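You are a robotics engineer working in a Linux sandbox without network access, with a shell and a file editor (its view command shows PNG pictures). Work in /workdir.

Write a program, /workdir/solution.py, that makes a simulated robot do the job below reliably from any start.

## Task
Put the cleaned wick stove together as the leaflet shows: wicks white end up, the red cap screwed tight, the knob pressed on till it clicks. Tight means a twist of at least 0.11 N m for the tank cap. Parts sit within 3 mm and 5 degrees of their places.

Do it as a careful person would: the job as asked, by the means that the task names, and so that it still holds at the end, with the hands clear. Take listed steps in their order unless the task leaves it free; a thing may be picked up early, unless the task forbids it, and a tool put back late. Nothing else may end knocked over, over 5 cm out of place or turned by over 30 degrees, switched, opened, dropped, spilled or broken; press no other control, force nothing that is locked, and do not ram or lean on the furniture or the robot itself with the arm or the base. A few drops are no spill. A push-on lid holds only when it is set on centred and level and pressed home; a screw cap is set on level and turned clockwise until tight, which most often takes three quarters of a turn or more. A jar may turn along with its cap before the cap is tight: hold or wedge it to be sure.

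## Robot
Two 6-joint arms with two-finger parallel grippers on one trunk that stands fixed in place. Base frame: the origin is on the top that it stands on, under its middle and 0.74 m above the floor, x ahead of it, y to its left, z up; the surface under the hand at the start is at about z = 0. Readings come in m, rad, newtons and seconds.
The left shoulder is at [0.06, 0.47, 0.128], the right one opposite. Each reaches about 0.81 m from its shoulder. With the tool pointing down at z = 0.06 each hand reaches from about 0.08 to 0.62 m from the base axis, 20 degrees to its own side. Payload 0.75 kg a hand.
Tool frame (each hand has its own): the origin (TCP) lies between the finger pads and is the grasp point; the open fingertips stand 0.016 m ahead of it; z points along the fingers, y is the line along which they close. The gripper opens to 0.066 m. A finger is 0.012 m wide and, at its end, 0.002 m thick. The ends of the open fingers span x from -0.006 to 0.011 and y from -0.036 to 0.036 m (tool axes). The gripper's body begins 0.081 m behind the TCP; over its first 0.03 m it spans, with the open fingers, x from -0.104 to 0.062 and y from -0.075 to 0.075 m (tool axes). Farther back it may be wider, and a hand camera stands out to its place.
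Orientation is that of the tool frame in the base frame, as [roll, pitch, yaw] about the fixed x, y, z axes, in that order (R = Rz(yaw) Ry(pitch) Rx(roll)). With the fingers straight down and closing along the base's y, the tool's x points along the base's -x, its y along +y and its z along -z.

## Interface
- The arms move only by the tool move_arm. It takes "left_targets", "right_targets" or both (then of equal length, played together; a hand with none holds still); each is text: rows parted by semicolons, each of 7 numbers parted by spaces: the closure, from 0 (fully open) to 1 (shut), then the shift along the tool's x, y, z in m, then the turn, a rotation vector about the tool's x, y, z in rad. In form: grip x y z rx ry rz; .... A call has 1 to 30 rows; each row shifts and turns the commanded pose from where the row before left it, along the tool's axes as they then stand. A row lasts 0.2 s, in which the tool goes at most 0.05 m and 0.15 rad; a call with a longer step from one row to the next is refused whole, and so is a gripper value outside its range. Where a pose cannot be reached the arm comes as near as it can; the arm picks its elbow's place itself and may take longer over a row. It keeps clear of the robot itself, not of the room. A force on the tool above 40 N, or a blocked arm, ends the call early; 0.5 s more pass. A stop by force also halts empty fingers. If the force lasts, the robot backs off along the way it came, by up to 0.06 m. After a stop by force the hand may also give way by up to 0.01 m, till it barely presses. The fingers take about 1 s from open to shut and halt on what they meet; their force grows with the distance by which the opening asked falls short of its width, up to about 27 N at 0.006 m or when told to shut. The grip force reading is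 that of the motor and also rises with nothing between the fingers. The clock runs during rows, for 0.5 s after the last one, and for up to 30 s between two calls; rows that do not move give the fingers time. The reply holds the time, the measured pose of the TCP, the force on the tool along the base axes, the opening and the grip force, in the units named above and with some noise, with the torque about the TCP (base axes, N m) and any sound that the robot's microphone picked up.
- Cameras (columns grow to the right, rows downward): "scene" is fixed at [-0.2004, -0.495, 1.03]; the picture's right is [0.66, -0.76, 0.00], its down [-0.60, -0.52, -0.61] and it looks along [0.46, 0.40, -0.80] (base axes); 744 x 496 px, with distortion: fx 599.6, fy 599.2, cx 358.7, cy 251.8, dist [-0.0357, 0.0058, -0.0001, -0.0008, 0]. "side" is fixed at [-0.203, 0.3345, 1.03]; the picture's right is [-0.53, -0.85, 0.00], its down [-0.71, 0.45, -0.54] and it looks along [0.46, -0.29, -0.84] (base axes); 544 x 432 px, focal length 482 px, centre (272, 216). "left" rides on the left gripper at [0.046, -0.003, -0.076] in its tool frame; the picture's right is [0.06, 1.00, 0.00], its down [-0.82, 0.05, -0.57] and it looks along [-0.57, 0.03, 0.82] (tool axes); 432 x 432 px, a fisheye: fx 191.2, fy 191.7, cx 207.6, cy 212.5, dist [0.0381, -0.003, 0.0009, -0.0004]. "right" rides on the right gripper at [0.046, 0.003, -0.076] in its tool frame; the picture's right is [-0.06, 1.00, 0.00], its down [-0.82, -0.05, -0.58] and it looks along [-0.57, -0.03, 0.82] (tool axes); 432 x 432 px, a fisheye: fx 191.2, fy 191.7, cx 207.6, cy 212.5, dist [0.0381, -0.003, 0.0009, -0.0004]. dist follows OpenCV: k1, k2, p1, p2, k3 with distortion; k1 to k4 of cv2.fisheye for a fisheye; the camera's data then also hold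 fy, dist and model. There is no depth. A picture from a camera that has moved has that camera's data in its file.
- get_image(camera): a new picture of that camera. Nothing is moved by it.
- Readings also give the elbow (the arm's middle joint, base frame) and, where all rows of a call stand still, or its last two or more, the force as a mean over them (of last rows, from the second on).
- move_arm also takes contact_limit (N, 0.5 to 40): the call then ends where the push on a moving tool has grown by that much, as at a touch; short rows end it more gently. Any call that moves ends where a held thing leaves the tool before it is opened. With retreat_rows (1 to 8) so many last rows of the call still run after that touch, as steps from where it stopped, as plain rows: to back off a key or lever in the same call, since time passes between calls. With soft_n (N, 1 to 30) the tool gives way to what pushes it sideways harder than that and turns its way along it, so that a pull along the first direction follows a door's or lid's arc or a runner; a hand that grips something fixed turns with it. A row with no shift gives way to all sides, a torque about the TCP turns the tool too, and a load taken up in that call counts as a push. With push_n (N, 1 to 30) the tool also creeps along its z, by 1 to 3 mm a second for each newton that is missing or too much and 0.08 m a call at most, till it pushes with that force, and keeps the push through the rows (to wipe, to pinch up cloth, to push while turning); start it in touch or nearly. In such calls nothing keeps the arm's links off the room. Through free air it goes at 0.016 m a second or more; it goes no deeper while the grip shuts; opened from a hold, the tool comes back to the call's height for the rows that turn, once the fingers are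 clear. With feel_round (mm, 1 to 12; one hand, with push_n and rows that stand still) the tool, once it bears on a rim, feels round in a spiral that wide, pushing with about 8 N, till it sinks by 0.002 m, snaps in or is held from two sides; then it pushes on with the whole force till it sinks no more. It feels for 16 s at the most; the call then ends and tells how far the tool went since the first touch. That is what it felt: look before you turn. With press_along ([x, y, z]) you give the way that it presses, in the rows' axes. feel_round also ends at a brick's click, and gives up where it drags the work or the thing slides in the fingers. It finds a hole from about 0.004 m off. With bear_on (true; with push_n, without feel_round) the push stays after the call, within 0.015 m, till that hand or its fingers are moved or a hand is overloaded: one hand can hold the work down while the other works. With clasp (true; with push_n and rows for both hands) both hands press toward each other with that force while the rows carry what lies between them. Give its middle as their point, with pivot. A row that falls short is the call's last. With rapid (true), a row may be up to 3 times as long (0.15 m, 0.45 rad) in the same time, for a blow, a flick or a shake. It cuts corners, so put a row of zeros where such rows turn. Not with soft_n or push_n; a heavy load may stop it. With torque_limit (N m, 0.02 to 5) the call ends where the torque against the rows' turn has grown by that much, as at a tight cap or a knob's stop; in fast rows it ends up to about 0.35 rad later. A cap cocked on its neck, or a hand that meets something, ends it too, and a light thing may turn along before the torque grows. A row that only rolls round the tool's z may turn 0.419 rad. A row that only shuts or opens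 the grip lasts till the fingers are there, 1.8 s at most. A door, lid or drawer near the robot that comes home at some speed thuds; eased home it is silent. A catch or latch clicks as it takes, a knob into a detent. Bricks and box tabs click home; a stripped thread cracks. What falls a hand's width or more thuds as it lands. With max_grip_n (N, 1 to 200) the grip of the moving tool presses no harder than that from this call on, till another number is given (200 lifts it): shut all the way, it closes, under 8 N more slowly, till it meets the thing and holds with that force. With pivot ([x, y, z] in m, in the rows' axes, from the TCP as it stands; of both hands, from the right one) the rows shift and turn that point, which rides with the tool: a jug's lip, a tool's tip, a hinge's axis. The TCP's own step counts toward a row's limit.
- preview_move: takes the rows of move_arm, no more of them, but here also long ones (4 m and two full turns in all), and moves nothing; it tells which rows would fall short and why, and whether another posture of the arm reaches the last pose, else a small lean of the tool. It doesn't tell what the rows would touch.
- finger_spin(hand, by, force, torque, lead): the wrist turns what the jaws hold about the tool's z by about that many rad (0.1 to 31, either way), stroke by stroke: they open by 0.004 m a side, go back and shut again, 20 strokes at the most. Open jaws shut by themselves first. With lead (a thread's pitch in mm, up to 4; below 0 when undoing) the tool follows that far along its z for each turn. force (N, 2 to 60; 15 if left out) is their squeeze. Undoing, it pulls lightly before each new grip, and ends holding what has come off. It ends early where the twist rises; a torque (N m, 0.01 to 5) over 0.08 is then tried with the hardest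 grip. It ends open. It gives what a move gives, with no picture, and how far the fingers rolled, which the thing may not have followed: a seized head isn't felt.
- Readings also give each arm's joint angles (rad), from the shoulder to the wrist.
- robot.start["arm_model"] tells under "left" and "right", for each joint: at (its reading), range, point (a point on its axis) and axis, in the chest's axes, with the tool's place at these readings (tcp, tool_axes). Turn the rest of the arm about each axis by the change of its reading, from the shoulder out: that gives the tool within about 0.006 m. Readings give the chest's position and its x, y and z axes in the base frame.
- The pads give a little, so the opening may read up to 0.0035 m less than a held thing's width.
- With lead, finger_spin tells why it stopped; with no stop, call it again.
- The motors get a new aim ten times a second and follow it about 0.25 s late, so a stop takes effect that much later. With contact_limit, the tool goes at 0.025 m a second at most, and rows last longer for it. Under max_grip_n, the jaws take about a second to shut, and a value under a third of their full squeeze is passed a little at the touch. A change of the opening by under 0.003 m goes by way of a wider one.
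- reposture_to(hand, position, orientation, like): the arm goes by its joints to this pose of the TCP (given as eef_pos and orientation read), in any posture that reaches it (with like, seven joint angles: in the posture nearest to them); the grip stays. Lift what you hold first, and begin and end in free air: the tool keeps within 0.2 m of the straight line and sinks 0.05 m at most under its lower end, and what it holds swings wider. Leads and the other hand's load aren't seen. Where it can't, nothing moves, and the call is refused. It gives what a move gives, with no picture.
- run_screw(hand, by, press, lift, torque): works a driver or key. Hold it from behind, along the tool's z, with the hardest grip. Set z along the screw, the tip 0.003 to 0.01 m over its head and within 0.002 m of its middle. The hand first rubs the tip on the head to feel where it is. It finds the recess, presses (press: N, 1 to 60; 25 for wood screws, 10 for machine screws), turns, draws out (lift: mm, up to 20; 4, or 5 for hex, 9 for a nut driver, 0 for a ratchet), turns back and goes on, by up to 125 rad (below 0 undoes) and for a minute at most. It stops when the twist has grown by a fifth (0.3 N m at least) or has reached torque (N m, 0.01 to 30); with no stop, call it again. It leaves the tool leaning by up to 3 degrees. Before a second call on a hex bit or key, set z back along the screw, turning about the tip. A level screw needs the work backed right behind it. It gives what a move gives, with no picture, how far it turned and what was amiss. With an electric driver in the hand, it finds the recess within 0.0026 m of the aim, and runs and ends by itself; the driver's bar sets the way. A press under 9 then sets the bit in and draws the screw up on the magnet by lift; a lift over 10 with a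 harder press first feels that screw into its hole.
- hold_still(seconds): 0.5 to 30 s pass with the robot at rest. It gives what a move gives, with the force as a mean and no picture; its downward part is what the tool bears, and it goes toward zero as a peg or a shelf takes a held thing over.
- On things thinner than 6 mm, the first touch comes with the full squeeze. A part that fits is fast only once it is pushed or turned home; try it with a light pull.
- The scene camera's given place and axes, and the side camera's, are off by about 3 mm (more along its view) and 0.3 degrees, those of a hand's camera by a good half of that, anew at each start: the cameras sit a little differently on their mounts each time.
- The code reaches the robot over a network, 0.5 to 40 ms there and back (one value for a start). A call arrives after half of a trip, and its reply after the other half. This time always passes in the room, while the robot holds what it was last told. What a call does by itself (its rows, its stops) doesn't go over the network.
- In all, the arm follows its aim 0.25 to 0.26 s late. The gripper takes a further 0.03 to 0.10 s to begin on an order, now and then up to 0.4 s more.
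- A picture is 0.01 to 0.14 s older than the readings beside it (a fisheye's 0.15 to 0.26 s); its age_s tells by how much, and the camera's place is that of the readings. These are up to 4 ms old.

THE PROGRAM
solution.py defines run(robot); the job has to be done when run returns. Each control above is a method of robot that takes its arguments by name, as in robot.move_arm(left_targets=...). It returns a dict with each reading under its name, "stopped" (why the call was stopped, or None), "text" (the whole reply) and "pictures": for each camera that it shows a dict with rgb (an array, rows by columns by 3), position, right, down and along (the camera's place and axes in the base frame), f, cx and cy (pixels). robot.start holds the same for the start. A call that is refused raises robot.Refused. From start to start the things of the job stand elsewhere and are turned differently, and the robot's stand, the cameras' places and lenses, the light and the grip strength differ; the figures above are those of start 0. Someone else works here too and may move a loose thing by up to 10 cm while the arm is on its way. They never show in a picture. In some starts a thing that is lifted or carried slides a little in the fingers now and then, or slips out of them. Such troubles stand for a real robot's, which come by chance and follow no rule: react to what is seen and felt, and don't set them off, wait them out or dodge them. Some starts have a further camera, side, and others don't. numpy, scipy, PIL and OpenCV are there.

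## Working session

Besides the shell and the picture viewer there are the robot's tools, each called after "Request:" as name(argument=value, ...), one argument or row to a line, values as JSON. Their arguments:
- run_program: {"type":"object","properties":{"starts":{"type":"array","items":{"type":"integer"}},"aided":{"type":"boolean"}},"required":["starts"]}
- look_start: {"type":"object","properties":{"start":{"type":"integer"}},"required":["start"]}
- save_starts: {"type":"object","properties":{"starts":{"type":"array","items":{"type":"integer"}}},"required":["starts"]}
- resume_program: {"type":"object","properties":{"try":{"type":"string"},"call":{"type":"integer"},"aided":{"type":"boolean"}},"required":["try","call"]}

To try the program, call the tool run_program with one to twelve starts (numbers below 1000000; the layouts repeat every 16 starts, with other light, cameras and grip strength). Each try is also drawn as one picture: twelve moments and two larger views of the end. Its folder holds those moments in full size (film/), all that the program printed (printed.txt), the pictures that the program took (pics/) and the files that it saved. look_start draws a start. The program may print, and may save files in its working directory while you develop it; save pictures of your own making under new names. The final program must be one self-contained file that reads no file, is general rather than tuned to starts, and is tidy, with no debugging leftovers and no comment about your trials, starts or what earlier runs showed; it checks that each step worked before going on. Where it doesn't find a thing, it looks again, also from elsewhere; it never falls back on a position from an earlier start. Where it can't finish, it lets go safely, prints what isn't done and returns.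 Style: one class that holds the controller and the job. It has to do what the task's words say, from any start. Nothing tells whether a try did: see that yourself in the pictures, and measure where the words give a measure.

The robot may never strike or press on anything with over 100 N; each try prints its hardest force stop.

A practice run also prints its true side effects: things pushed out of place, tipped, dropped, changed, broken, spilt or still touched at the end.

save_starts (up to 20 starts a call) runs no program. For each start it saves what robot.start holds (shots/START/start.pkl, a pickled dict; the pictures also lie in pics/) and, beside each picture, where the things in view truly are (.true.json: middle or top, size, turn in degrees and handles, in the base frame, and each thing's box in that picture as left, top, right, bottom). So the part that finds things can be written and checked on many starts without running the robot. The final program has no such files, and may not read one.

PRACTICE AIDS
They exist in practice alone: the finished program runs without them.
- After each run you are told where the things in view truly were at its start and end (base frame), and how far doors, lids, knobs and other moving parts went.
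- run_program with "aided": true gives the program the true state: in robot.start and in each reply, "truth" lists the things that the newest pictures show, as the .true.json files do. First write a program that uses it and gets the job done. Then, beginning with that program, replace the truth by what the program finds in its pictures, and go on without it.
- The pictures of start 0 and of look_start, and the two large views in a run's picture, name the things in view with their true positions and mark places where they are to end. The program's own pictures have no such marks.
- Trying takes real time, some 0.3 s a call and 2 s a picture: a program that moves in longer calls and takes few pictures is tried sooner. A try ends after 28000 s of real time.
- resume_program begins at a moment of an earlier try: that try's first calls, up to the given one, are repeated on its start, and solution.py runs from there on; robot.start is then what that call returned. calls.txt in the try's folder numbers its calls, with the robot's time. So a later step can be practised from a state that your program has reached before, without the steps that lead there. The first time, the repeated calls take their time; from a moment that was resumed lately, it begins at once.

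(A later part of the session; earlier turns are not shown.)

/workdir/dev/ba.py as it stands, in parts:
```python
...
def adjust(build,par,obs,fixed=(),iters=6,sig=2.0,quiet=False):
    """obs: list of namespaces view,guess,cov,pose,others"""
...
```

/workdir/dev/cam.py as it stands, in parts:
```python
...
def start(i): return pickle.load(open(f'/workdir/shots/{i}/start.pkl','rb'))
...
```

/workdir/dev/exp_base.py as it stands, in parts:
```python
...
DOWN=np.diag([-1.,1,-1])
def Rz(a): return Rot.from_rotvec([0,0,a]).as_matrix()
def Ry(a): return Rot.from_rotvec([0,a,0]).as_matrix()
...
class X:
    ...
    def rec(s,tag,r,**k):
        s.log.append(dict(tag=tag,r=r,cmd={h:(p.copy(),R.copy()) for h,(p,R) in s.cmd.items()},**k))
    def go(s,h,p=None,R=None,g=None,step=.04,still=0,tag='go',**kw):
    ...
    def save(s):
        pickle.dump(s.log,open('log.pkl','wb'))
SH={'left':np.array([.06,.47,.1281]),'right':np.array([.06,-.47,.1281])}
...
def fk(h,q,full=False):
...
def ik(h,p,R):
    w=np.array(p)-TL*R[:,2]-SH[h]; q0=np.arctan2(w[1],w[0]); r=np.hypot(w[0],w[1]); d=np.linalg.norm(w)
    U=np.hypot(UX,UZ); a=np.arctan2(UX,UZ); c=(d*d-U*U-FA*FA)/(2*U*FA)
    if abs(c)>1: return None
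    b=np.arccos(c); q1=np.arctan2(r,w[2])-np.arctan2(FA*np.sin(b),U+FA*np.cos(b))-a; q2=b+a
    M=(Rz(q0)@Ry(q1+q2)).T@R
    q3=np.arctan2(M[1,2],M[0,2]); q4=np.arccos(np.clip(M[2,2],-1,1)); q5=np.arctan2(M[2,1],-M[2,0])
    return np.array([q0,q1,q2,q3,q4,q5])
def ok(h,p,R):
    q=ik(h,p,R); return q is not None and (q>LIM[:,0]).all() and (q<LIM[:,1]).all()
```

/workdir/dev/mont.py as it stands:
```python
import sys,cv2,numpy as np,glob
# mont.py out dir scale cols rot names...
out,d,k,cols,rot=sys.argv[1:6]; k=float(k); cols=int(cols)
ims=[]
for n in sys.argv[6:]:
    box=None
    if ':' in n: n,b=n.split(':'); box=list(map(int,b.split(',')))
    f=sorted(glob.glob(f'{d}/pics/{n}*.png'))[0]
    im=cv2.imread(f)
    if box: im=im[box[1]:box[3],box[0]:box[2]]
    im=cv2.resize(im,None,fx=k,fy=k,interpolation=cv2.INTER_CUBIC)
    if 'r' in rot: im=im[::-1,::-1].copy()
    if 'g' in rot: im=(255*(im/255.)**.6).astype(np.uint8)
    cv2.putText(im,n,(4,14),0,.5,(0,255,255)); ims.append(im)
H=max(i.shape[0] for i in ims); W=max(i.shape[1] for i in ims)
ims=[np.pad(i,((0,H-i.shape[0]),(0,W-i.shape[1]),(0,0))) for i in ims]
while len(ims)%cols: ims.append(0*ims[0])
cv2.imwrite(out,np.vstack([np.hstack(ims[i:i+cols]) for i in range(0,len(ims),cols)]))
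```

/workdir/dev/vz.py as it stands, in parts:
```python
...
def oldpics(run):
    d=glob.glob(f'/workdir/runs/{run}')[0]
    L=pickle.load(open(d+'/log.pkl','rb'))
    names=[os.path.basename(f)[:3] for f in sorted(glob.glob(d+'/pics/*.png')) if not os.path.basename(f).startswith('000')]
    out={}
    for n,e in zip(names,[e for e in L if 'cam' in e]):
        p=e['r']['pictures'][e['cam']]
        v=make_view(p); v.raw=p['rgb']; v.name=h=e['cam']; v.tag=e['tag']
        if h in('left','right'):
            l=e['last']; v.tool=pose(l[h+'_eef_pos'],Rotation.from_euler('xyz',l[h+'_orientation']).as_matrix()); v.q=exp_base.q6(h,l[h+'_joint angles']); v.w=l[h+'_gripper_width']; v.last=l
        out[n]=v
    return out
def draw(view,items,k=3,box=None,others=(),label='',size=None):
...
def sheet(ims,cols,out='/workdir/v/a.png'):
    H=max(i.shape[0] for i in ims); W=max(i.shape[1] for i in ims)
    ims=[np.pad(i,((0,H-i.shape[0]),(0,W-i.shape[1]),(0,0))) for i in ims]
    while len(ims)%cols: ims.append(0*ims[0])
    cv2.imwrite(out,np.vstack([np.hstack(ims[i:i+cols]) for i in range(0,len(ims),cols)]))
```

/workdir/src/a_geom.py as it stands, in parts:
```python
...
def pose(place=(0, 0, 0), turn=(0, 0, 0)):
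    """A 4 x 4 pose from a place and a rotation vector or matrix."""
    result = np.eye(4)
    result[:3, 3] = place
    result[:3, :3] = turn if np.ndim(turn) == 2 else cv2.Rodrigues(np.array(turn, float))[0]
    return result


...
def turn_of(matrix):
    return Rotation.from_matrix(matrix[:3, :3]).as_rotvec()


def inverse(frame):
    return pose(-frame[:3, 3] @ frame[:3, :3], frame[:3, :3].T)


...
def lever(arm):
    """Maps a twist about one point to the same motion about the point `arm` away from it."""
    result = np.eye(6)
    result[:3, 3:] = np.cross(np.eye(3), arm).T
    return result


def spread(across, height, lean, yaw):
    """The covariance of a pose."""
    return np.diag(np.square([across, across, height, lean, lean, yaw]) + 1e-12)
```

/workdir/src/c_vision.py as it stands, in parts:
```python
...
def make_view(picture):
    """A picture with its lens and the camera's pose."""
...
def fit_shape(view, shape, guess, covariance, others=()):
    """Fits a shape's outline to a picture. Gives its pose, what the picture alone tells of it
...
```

View /workdir/v/a.png

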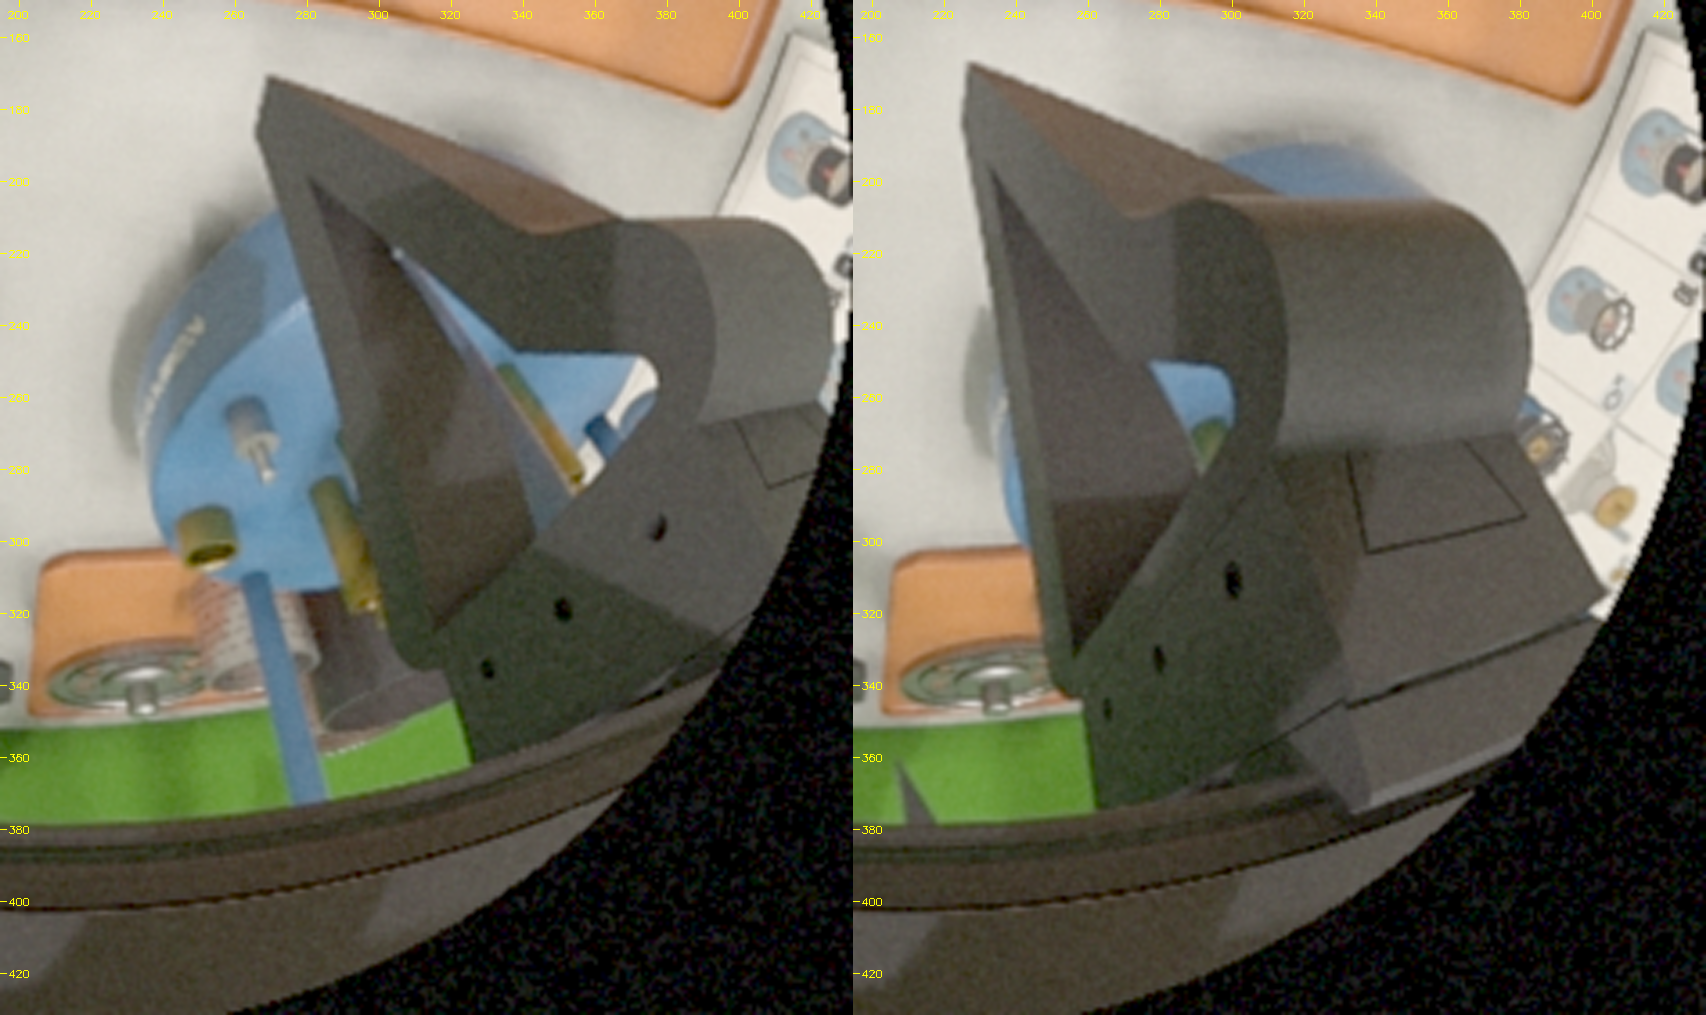

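```bash
cd /workdir/dev && cat > fing1.py <<'E'
from ba import *
def fingers(ax,az,ay,bx,bz,by,cx,cy,gx,gy,dx,dz,rx,rz,extra,w=66):
    h=w/2+(extra if w>65 else 0)
    A=(ax,ay+h,az);B=(bx,by+h,bz);C=(cx,cy+h,-50);G=(gx,gy+h,-27);D=(dx,19+h,dz);E=(dx,8+h,dz)
    L=[(A,G),(A,B),(B,C),(D,E)]
    L=[np.array(l)*[1,s,1] for l in L for s in(-1,1)]+[[(rx,-45,rz),(rx,45,rz)]]
    return SimpleNamespace(walls=np.zeros((0,6)),bodies=np.zeros((0,6)),rings=[],lines=np.array(L)*MM)
par=dict(ax=9.5,az=13,ay=0,bx=0,bz=13,by=0,cx=-21,cy=6,gx=17.5,gy=17,dx=28,dz=-50,rx=-20,rz=-58,extra=0)
if __name__=='__main__':
    obs=[]
    def add(v,h,w,T,C=None):
        v.pose=inverse(T)@v.pose; L=lever(-v.pose[:3,3]); C=L@spread(.002,.002,.003,.003)@L.T
        S=fingers(**par,w=w); S.lines=S.lines[:6]
        f=fit_shape(v,S,np.eye(4),C*2)
        obs.append(SimpleNamespace(view=v,guess=np.eye(4),pose=f.pose,cov=C,kw=dict(w=w),h=h)); return f
    for i in range(16):
        s=pickle.load(open(f'../shots/{i}/start.pkl','rb'))
        for h in('left','right'):
            T=pose(s[h+'_eef_pos'],Rotation.from_euler('xyz',s[h+'_orientation']).as_matrix()); v=make_view(s['pictures'][h]); v.raw=s['pictures'][h]['rgb']
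            f=add(v,h,s[h+'_gripper_width']*1e3,T)
    P=oldpics('005_start0')
    for k in ['066','070','074','077','081','084']: v=P[k]; add(v,v.name,v.w*1e3,v.tool)
    print(np.mean([o.pose[:3,3] for o in obs],0)/MM,np.std([o.pose[:3,3] for o in obs],0)/MM)
    for r in range(3): par=adjust(fingers,par,obs,sig=3,fixed=['extra'])
    print(np.mean([o.pose[:3,3] for o in obs],0)/MM,np.std([o.pose[:3,3] for o in obs],0)/MM)
    for o in obs[:2]+obs[-6:]: print(o.h,o.kw,o.pose[:3,3]/MM,turn_of(o.pose)*1e3)
    sheet([draw(o.view,[(fingers(**par,**o.kw),o.pose)],k=2,box=[0,140,432,432]) for o in obs[-4:]],2)
E
python3 fing1.py
```

```text
[-0.73 -0.13  4.79] [1.51 0.9  1.84]
support,rms [0.66 0.24]
ax=9.29(0.40) az=15.55(0.68) ay=0.29(0.21) bx=-0.69(0.36) bz=14.74(0.45) by=0.05(0.10) cx=-23.85(0.41) cy=6.35(0.12) gx=18.16(0.39) gy=17.59(0.87) dx=27.87(0.60) dz=-47.73(0.86) rx=-20.08(1.74) rz=-53.61(0.67)
support,rms [0.67 0.24]
ax=9.05(0.40) az=16.23(0.69) ay=0.48(0.21) bx=-0.75(0.36) bz=14.92(0.45) by=0.08(0.10) cx=-24.32(0.41) cy=6.57(0.12) gx=17.50(0.39) gy=20.19(0.86) dx=26.44(0.58) dz=-46.07(0.81) rx=-20.59(1.74) rz=-53.28(0.67)
support,rms [0.68 0.24]
ax=9.01(0.40) az=16.32(0.69) ay=0.51(0.21) bx=-0.78(0.36) bz=14.98(0.45) by=0.09(0.10) cx=-24.52(0.41) cy=6.65(0.13) gx=17.21(0.39) gy=21.25(0.85) dx=26.05(0.59) dz=-45.70(0.82) rx=-21.05(1.73) rz=-53.05(0.67)
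[-0.02 -0.12  0.02] [1.52 0.91 1.77]
left {'w': 66.0} [ 0.77 -0.7   1.08] [ 2.39  2.39 -1.07]
right {'w': 66.0} [ 0.36  0.92 -2.79] [-0.48 -2.06 -0.26]
left {'w': 66.0} [ 1.58 -0.59  0.77] [ 2.65  2.56 -1.77]
right {'w': 66.0} [ 0.51  0.92 -2.57] [-0.63 -0.92 -0.14]
left {'w': 40.0} [ 1.5  -0.2   1.17] [ 2.88  2.57 -0.89]
right {'w': 40.0} [ 0.29  0.89 -2.37] [-0.55  0.06  0.3 ]
left {'w': 20.0} [ 1.77 -0.32  0.74] [ 2.53 -0.21  0.07]
right {'w': 20.0} [-0.1   0.96 -1.29] [-0.06  2.89 -0.58]
```

View /workdir/v/a.png

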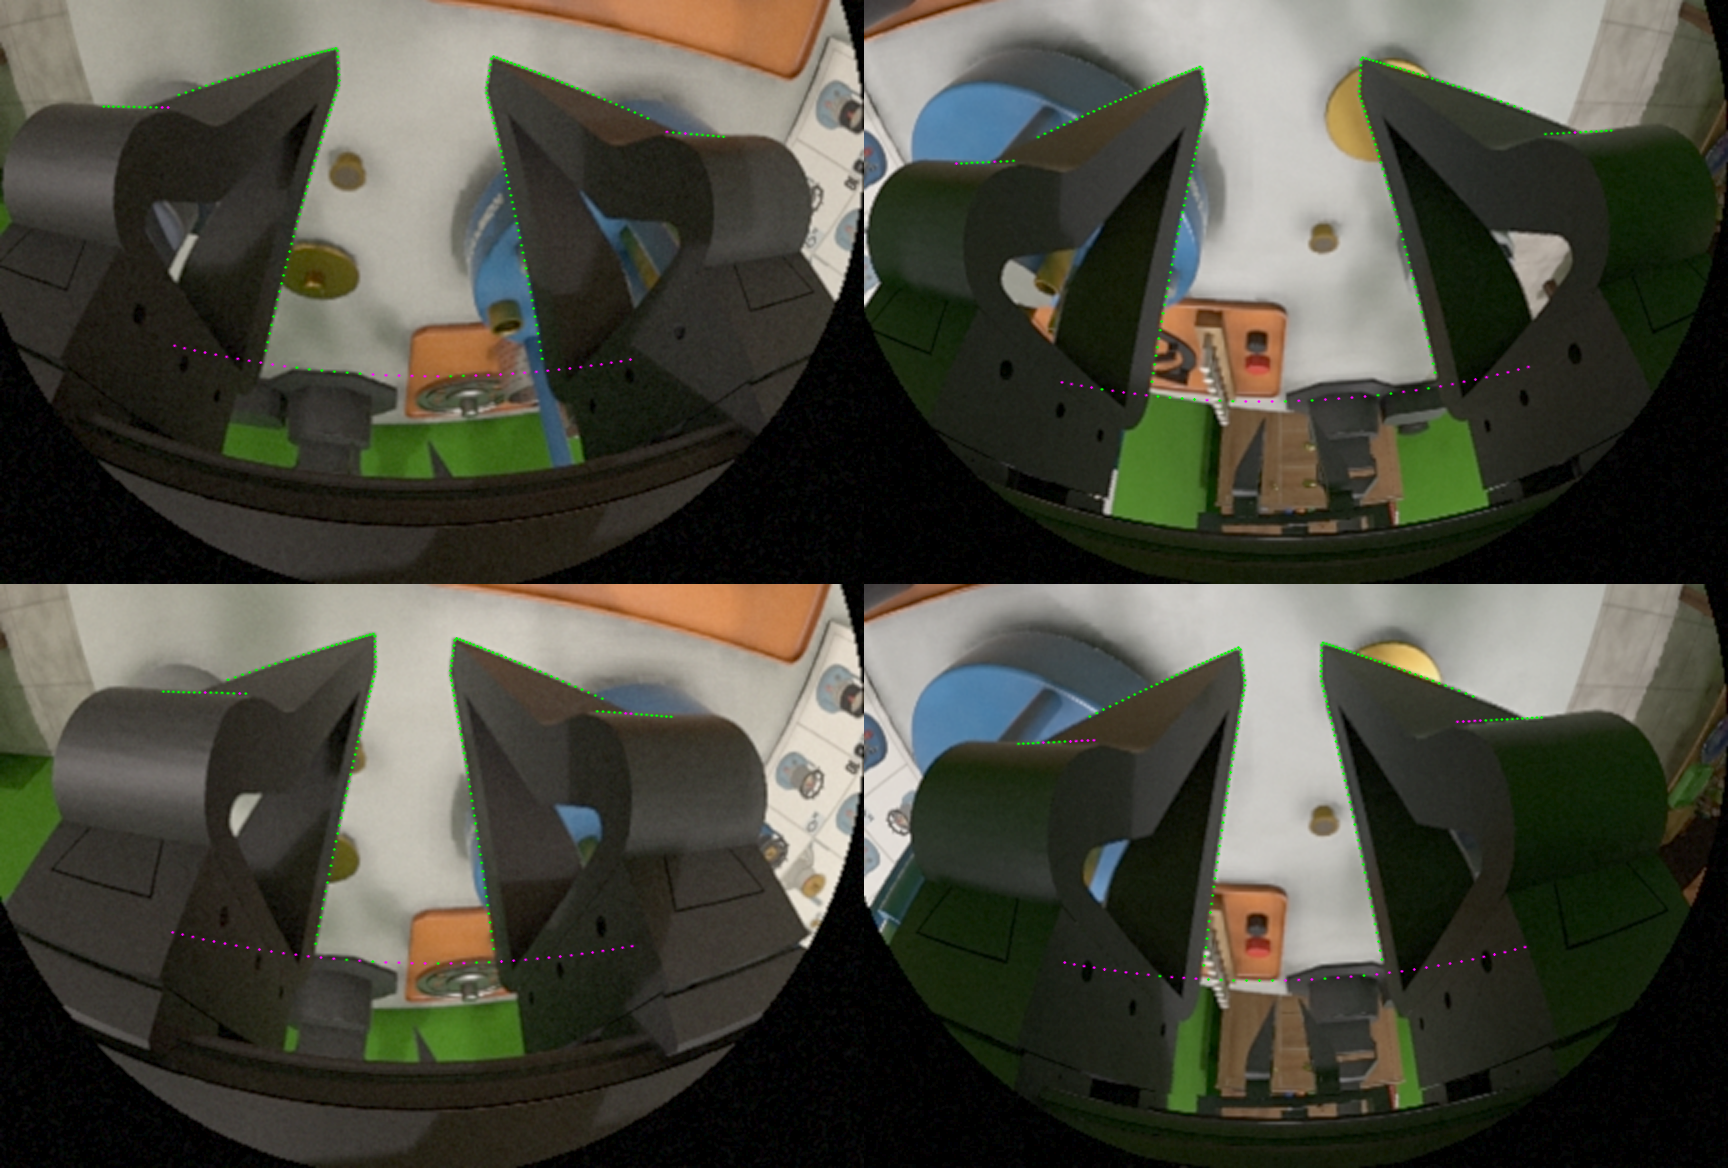

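```bash
cd /workdir/dev && sed -i 's/rx=-20,rz=-58/rx=-45,rz=-66/; s/(rx,-45,rz),(rx,45,rz)/(rx,-25,rz),(rx,25,rz)/; s/ax=9.5,az=13,ay=0,bx=0,bz=13,by=0,cx=-21,cy=6,gx=17.5,gy=17,dx=28,dz=-50/ax=9,az=16,ay=.5,bx=-.8,bz=15,by=0,cx=-24.5,cy=6.6,gx=17.2,gy=21,dx=26,dz=-45.7/; s/(dx,19+h,dz);E=(dx,8+h,dz)/(dx,23+h,dz);E=(dx,14+h,dz)/' fing1.py && python3 fing1.py && cd .. && python3 dev/mont.py v/b.png runs/004_start0 4 3 rg 039:210,150,280,205 036:200,180,270,245 043:150,85,280,175 058:120,45,290,180 054:115,50,300,220 079:195,125,260,190 079:260,35,350,120 082:180,15,250,180 066:100,30,300,170
```

```text
[ 0.11 -0.13 -0.07] [1.51 0.91 1.83]
support,rms [0.71 0.25]
ax=9.39(0.40) az=15.44(0.68) ay=0.19(0.20) bx=-0.56(0.36) bz=14.52(0.45) by=-0.06(0.10) cx=-24.13(0.41) cy=6.46(0.12) gx=17.45(0.39) gy=20.36(0.86) dx=27.49(0.62) dz=-47.17(0.89) rx=-48.55(2.29) rz=-66.26(0.42)
support,rms [0.72 0.25]
ax=9.30(0.40) az=15.66(0.68) ay=0.26(0.21) bx=-0.59(0.36) bz=14.63(0.45) by=-0.03(0.10) cx=-24.26(0.41) cy=6.52(0.12) gx=17.39(0.39) gy=20.57(0.86) dx=27.28(0.62) dz=-46.86(0.90) rx=-50.18(2.28) rz=-66.30(0.41)
support,rms [0.72 0.24]
ax=9.21(0.40) az=15.82(0.68) ay=0.30(0.21) bx=-0.67(0.36) bz=14.73(0.45) by=-0.01(0.10) cx=-24.36(0.41) cy=6.55(0.12) gx=17.32(0.39) gy=20.76(0.86) dx=27.22(0.62) dz=-46.81(0.90) rx=-49.70(2.27) rz=-66.39(0.41)
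[ 0.   -0.11  0.01] [1.54 0.95 1.77]
left {'w': 66.0} [ 0.85 -0.72  0.49] [ 2.   -0.81 -1.12]
right {'w': 66.0} [-0.4   1.66 -0.32] [-1.27  0.96  2.58]
left {'w': 66.0} [ 1.7  -0.58  0.05] [ 3.13 -1.17 -1.85]
right {'w': 66.0} [ 0.56  0.93 -2.74] [-1.09 -1.21 -0.11]
left {'w': 40.0} [ 1.8  -0.21  0.09] [ 2.58 -0.27 -1.34]
right {'w': 40.0} [ 0.35  0.91 -2.39] [-0.91 -0.06  0.47]
left {'w': 20.0} [ 2.   -0.34  0.22] [ 2.26  1.69 -0.27]
right {'w': 20.0} [ 0.15  0.99 -1.79] [-0.15  1.28  0.39]
```

View /workdir/v/b.png

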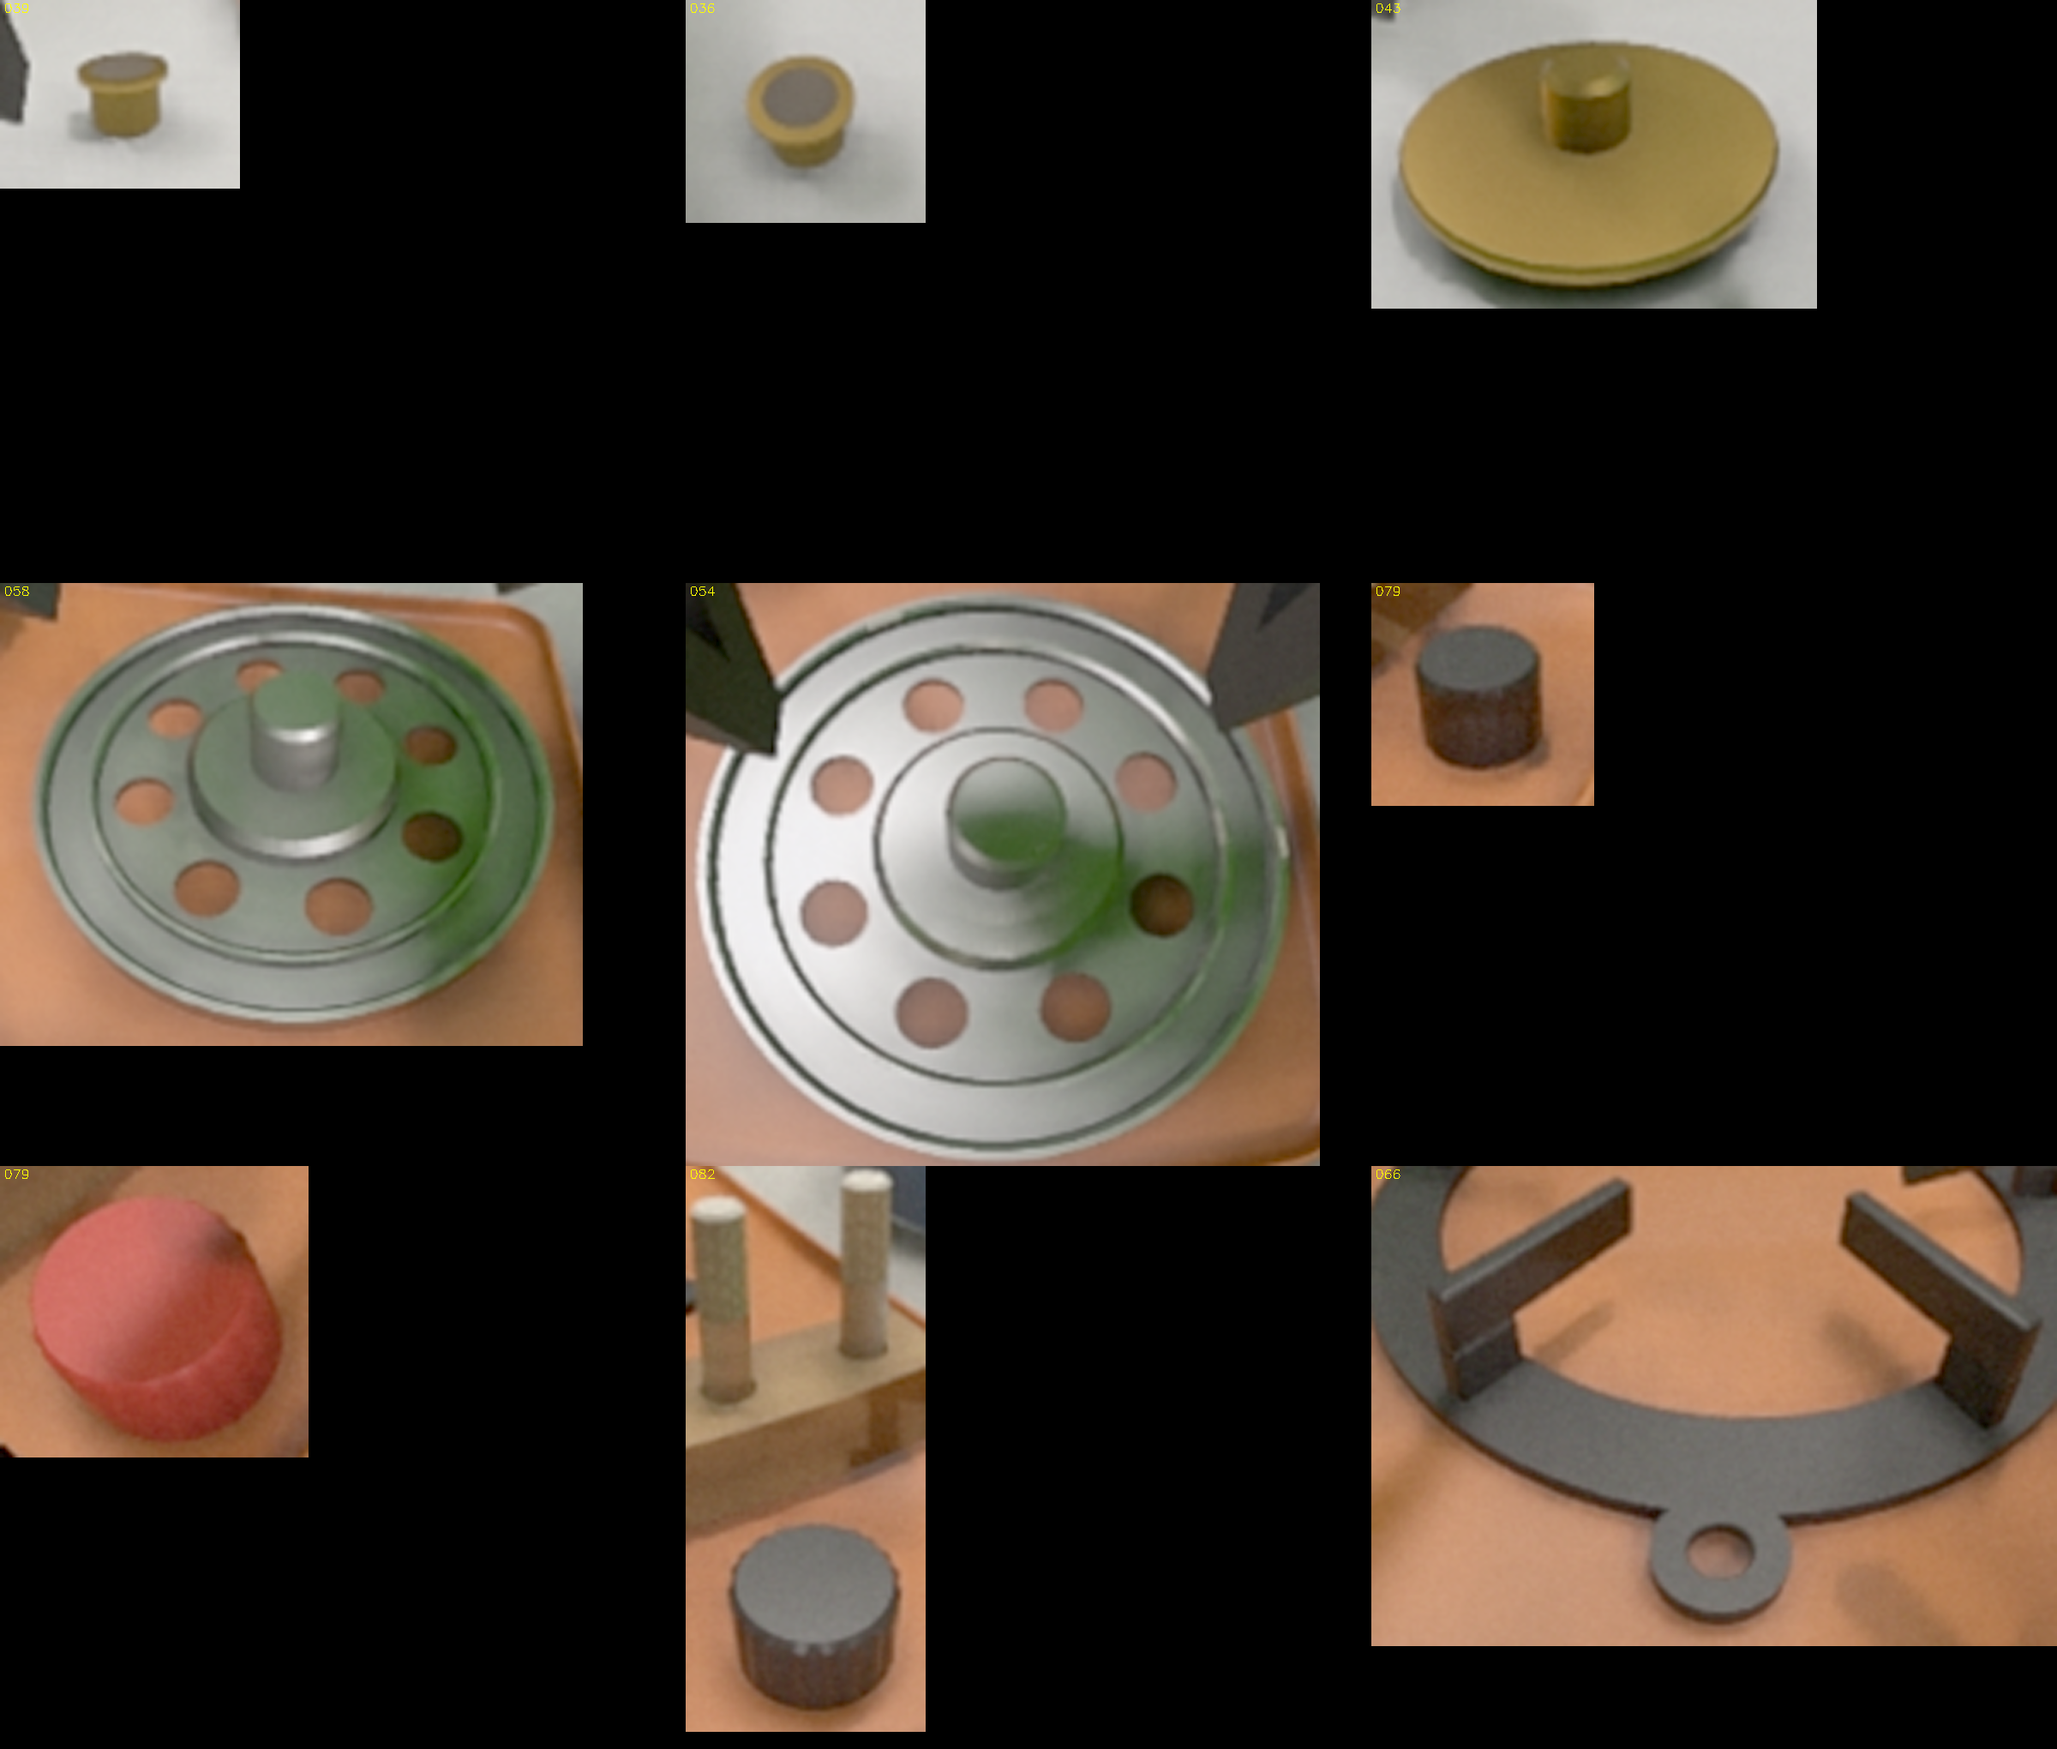

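```bash
cd /workdir && cp dev/exp_base.py solution.py && cat >> solution.py <<'E'
def run(robot):
    x=X(robot); x.show=lambda *a:None
    def sync(h,p,R,tag='sync'):
        x.last=robot.reposture_to(hand=h,position=list(map(float,p)),orientation=list(map(float,Rot.from_matrix(R).as_euler('xyz'))),like=list(x.last[h+'_joint angles']))
        x.cmd[h]=(np.array(p,float),R); x.rec(tag,x.last,hand=h)
    def both(h,p,yaw,tilt):
        R=Rz(np.radians(yaw))@Ry(-np.radians(tilt))@DOWN
        if not ok(h,p,R): print('NO',p); return
        x.go(h,p,R); q=ik(h,p,R); u=np.array([.02,.045,-.04,.03,.03,.03])
        x.go(h,*fk(h,q+u),tag='p'); x.go(h,p,R,tag='neg'); x.go(h,*fk(h,q-u),tag='n'); x.go(h,p,R,tag='pos'); sync(h,p,R,'again')
    try:
        for h in x.cmd:
            p=x.cmd[h][0].copy(); p[2]=.3
            while not ok(h,p,DOWN): p[:2]=SH[h][:2]+(p[:2]-SH[h][:2])*.97
            x.go(h,p,DOWN); sync(h,p,DOWN)
        print(x.last['text'][:200], x.last['time'])
        for a in [([.335,-.075,.27],55,0),([.335,-.075,.2],55,0),([.3,-.2,.28],30,0),([.42,-.35,.18],10,0),([.27,-.46,.13],0,0),([.2,-.3,.2],60,10)]: both('right',*a)
        for a in [([.3,.3,.28],-40,0),([.33,-.03,.28],-60,35),([.33,.1,.28],-60,30),([.26,.25,.15],-60,38),([.15,.28,.15],-60,0),([.42,.3,.12],-20,0)]: both('left',*a)
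    finally: x.save()
E
```

```text
(no output)
```

Request:
run_program(
  starts=[0,3,5],
)

```text
start 0: the program ran to its end; ended at 68 s after 76 calls; force stops 0; side effects: none; picture: runs/007_start0/film.png
truly, at the start (base frame, m): fuel strainer middle [0.12, -0.015, 0.009], turned 96.0 degrees; burner ring middle [0.271, -0.459, 0.024], turned -90.0 degrees; stove wick middle [0.258, 0.378, 0.038], turned -94.0 degrees; stove wick middle [0.255, 0.344, 0.038], turned -94.0 degrees; stove wick middle [0.253, 0.309, 0.038], turned -94.0 degrees; stove wick middle [0.251, 0.274, 0.038], turned -94.0 degrees; stove wick middle [0.248, 0.239, 0.038], turned -94.0 degrees; stove wick middle [0.246, 0.204, 0.038], turned -94.0 degrees; stove wick middle [0.244, 0.169, 0.038], turned -94.0 degrees; stove wick middle [0.242, 0.134, 0.038], turned -94.0 degrees; inner sleeve middle [0.319, -0.295, 0.039], turned -90.0 degrees; middle sleeve middle [0.458, -0.481, 0.047], turned -90.0 degrees; outer sleeve middle [0.447, -0.325, 0.054], turned -90.0 degrees; flame spreader middle [0.083, -0.135, 0.014], turned -34.0 degrees; pot stand middle [0.399, 0.246, 0.02], turned -94.0 degrees; tank cap middle [0.197, 0.26, 0.013], turned -94.0 degrees
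truly, at the end (base frame, m): fuel strainer middle [0.12, -0.015, 0.009], turned 96.0 degrees; burner ring middle [0.271, -0.459, 0.024], turned -90.0 degrees; stove wick middle [0.258, 0.378, 0.038], turned -94.0 degrees; stove wick middle [0.255, 0.344, 0.038], turned -94.0 degrees; stove wick middle [0.253, 0.309, 0.038], turned -94.0 degrees; stove wick middle [0.251, 0.274, 0.038], turned -94.0 degrees; stove wick middle [0.248, 0.239, 0.038], turned -94.0 degrees; stove wick middle [0.246, 0.204, 0.038], turned -94.0 degrees; stove wick middle [0.244, 0.169, 0.038], turned -94.0 degrees; stove wick middle [0.242, 0.134, 0.038], turned -94.0 degrees; inner sleeve middle [0.319, -0.295, 0.039], turned -90.0 degrees; middle sleeve middle [0.458, -0.481, 0.047], turned -90.0 degrees; outer sleeve middle [0.447, -0.325, 0.054], turned -90.0 degrees; flame spreader middle [0.083, -0.135, 0.014], turned -34.0 degrees; pot stand middle [0.399, 0.246, 0.02], turned -94.0 degrees; tank cap middle [0.197, 0.26, 0.013], turned -94.0 degrees
time: 3.3
left_eef_pos: [0.3594, 0.3635, 0.2954]
left_orientation: [3.135, -0.014, 3.14]
left_wrist_force: [2.4, -1.0, 1.8]
left_wrist_torque: [-0.03, 0.15, 0.0]
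left_gripper_width: 0.066
left_gripper 3.3

start 3: the program ran to its end; ended at 68 s after 76 calls; force stops 0; side effects: none; picture: runs/007_start3/film.png
truly, at the start (base frame, m): fuel strainer middle [0.135, 0.236, 0.009], turned -169.0 degrees; burner ring middle [0.246, -0.493, 0.024], turned -94.0 degrees; stove wick middle [0.263, 0.367, 0.038], turned -90.0 degrees; stove wick middle [0.263, 0.332, 0.038], turned -90.0 degrees; stove wick middle [0.263, 0.297, 0.038], turned -90.0 degrees; stove wick middle [0.263, 0.262, 0.038], turned -90.0 degrees; stove wick middle [0.263, 0.227, 0.038], turned -90.0 degrees; stove wick middle [0.263, 0.192, 0.038], turned -90.0 degrees; stove wick middle [0.263, 0.157, 0.038], turned -90.0 degrees; stove wick middle [0.263, 0.122, 0.038], turned -90.0 degrees; inner sleeve middle [0.305, -0.333, 0.039], turned -94.0 degrees; middle sleeve middle [0.431, -0.528, 0.047], turned -94.0 degrees; outer sleeve middle [0.431, -0.372, 0.054], turned -94.0 degrees; flame spreader middle [0.137, -0.161, 0.014], turned -46.0 degrees; pot stand middle [0.413, 0.245, 0.02], turned -90.0 degrees; tank cap middle [0.21, 0.245, 0.013], turned -90.0 degrees
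truly, at the end (base frame, m): fuel strainer middle [0.135, 0.236, 0.009], turned -169.0 degrees; burner ring middle [0.246, -0.493, 0.024], turned -94.0 degrees; stove wick middle [0.263, 0.367, 0.038], turned -90.0 degrees; stove wick middle [0.263, 0.332, 0.038], turned -90.0 degrees; stove wick middle [0.263, 0.297, 0.038], turned -90.0 degrees; stove wick middle [0.263, 0.262, 0.038], turned -90.0 degrees; stove wick middle [0.263, 0.227, 0.038], turned -90.0 degrees; stove wick middle [0.263, 0.192, 0.038], turned -90.0 degrees; stove wick middle [0.263, 0.157, 0.038], turned -90.0 degrees; stove wick middle [0.263, 0.122, 0.038], turned -90.0 degrees; inner sleeve middle [0.305, -0.333, 0.039], turned -94.0 degrees; middle sleeve middle [0.431, -0.528, 0.047], turned -94.0 degrees; outer sleeve middle [0.431, -0.372, 0.054], turned -94.0 degrees; flame spreader middle [0.137, -0.161, 0.014], turned -46.0 degrees; pot stand middle [0.413, 0.245, 0.02], turned -90.0 degrees; tank cap middle [0.21, 0.245, 0.013], turned -90.0 degrees
time: 3.4
left_eef_pos: [0.3502, 0.3989, 0.2967]
left_orientation: [3.14, -0.011, -3.142]
left_wrist_force: [1.3, -0.5, 2.4]
left_wrist_torque: [-0.06, 0.03, -0.06]
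left_gripper_width: 0.066
left_grip 3.4

start 5: the program ran to its end; ended at 69 s after 76 calls; force stops 0; side effects: none; picture: runs/007_start5/film.png
truly, at the start (base frame, m): fuel strainer middle [0.31, 0.454, 0.009], turned -127.0 degrees; burner ring middle [0.271, -0.459, 0.024], turned -90.0 degrees; stove wick middle [0.263, 0.367, 0.038], turned -90.0 degrees; stove wick middle [0.263, 0.332, 0.038], turned -90.0 degrees; stove wick middle [0.263, 0.297, 0.038], turned -90.0 degrees; stove wick middle [0.263, 0.262, 0.038], turned -90.0 degrees; stove wick middle [0.263, 0.227, 0.038], turned -90.0 degrees; stove wick middle [0.263, 0.192, 0.038], turned -90.0 degrees; stove wick middle [0.263, 0.157, 0.038], turned -90.0 degrees; stove wick middle [0.263, 0.122, 0.038], turned -90.0 degrees; inner sleeve middle [0.135, -0.03, 0.035], turned 135.0 degrees; middle sleeve middle [0.458, -0.481, 0.047], turned -90.0 degrees; outer sleeve middle [0.447, -0.325, 0.054], turned -90.0 degrees; flame spreader middle [0.128, -0.208, 0.014], turned 163.0 degrees; pot stand middle [0.413, 0.245, 0.02], turned -90.0 degrees; tank cap middle [0.21, 0.245, 0.013], turned -90.0 degrees
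truly, at the end (base frame, m): fuel strainer middle [0.31, 0.454, 0.009], turned -127.0 degrees; burner ring middle [0.271, -0.459, 0.024], turned -90.0 degrees; stove wick middle [0.263, 0.367, 0.038], turned -90.0 degrees; stove wick middle [0.263, 0.332, 0.038], turned -90.0 degrees; stove wick middle [0.263, 0.297, 0.038], turned -90.0 degrees; stove wick middle [0.263, 0.262, 0.038], turned -90.0 degrees; stove wick middle [0.263, 0.227, 0.038], turned -90.0 degrees; stove wick middle [0.263, 0.192, 0.038], turned -90.0 degrees; stove wick middle [0.263, 0.157, 0.038], turned -90.0 degrees; stove wick middle [0.263, 0.122, 0.038], turned -90.0 degrees; inner sleeve middle [0.135, -0.03, 0.035], turned 135.0 degrees; middle sleeve middle [0.458, -0.481, 0.047], turned -90.0 degrees; outer sleeve middle [0.447, -0.325, 0.054], turned -90.0 degrees; flame spreader middle [0.128, -0.208, 0.014], turned 163.0 degrees; pot stand middle [0.413, 0.245, 0.02], turned -90.0 degrees; tank cap middle [0.21, 0.245, 0.013], turned -90.0 degrees
time: 3.4
left_eef_pos: [0.2862, 0.3064, 0.2977]
left_orientation: [3.136, -0.005, 3.138]
left_wrist_force: [1.1, -0.6, 1.4]
left_wrist_torque: [0.06, 0.03, -0.02]
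left_gripper_width: 0.0661
left_grip 3.4
```

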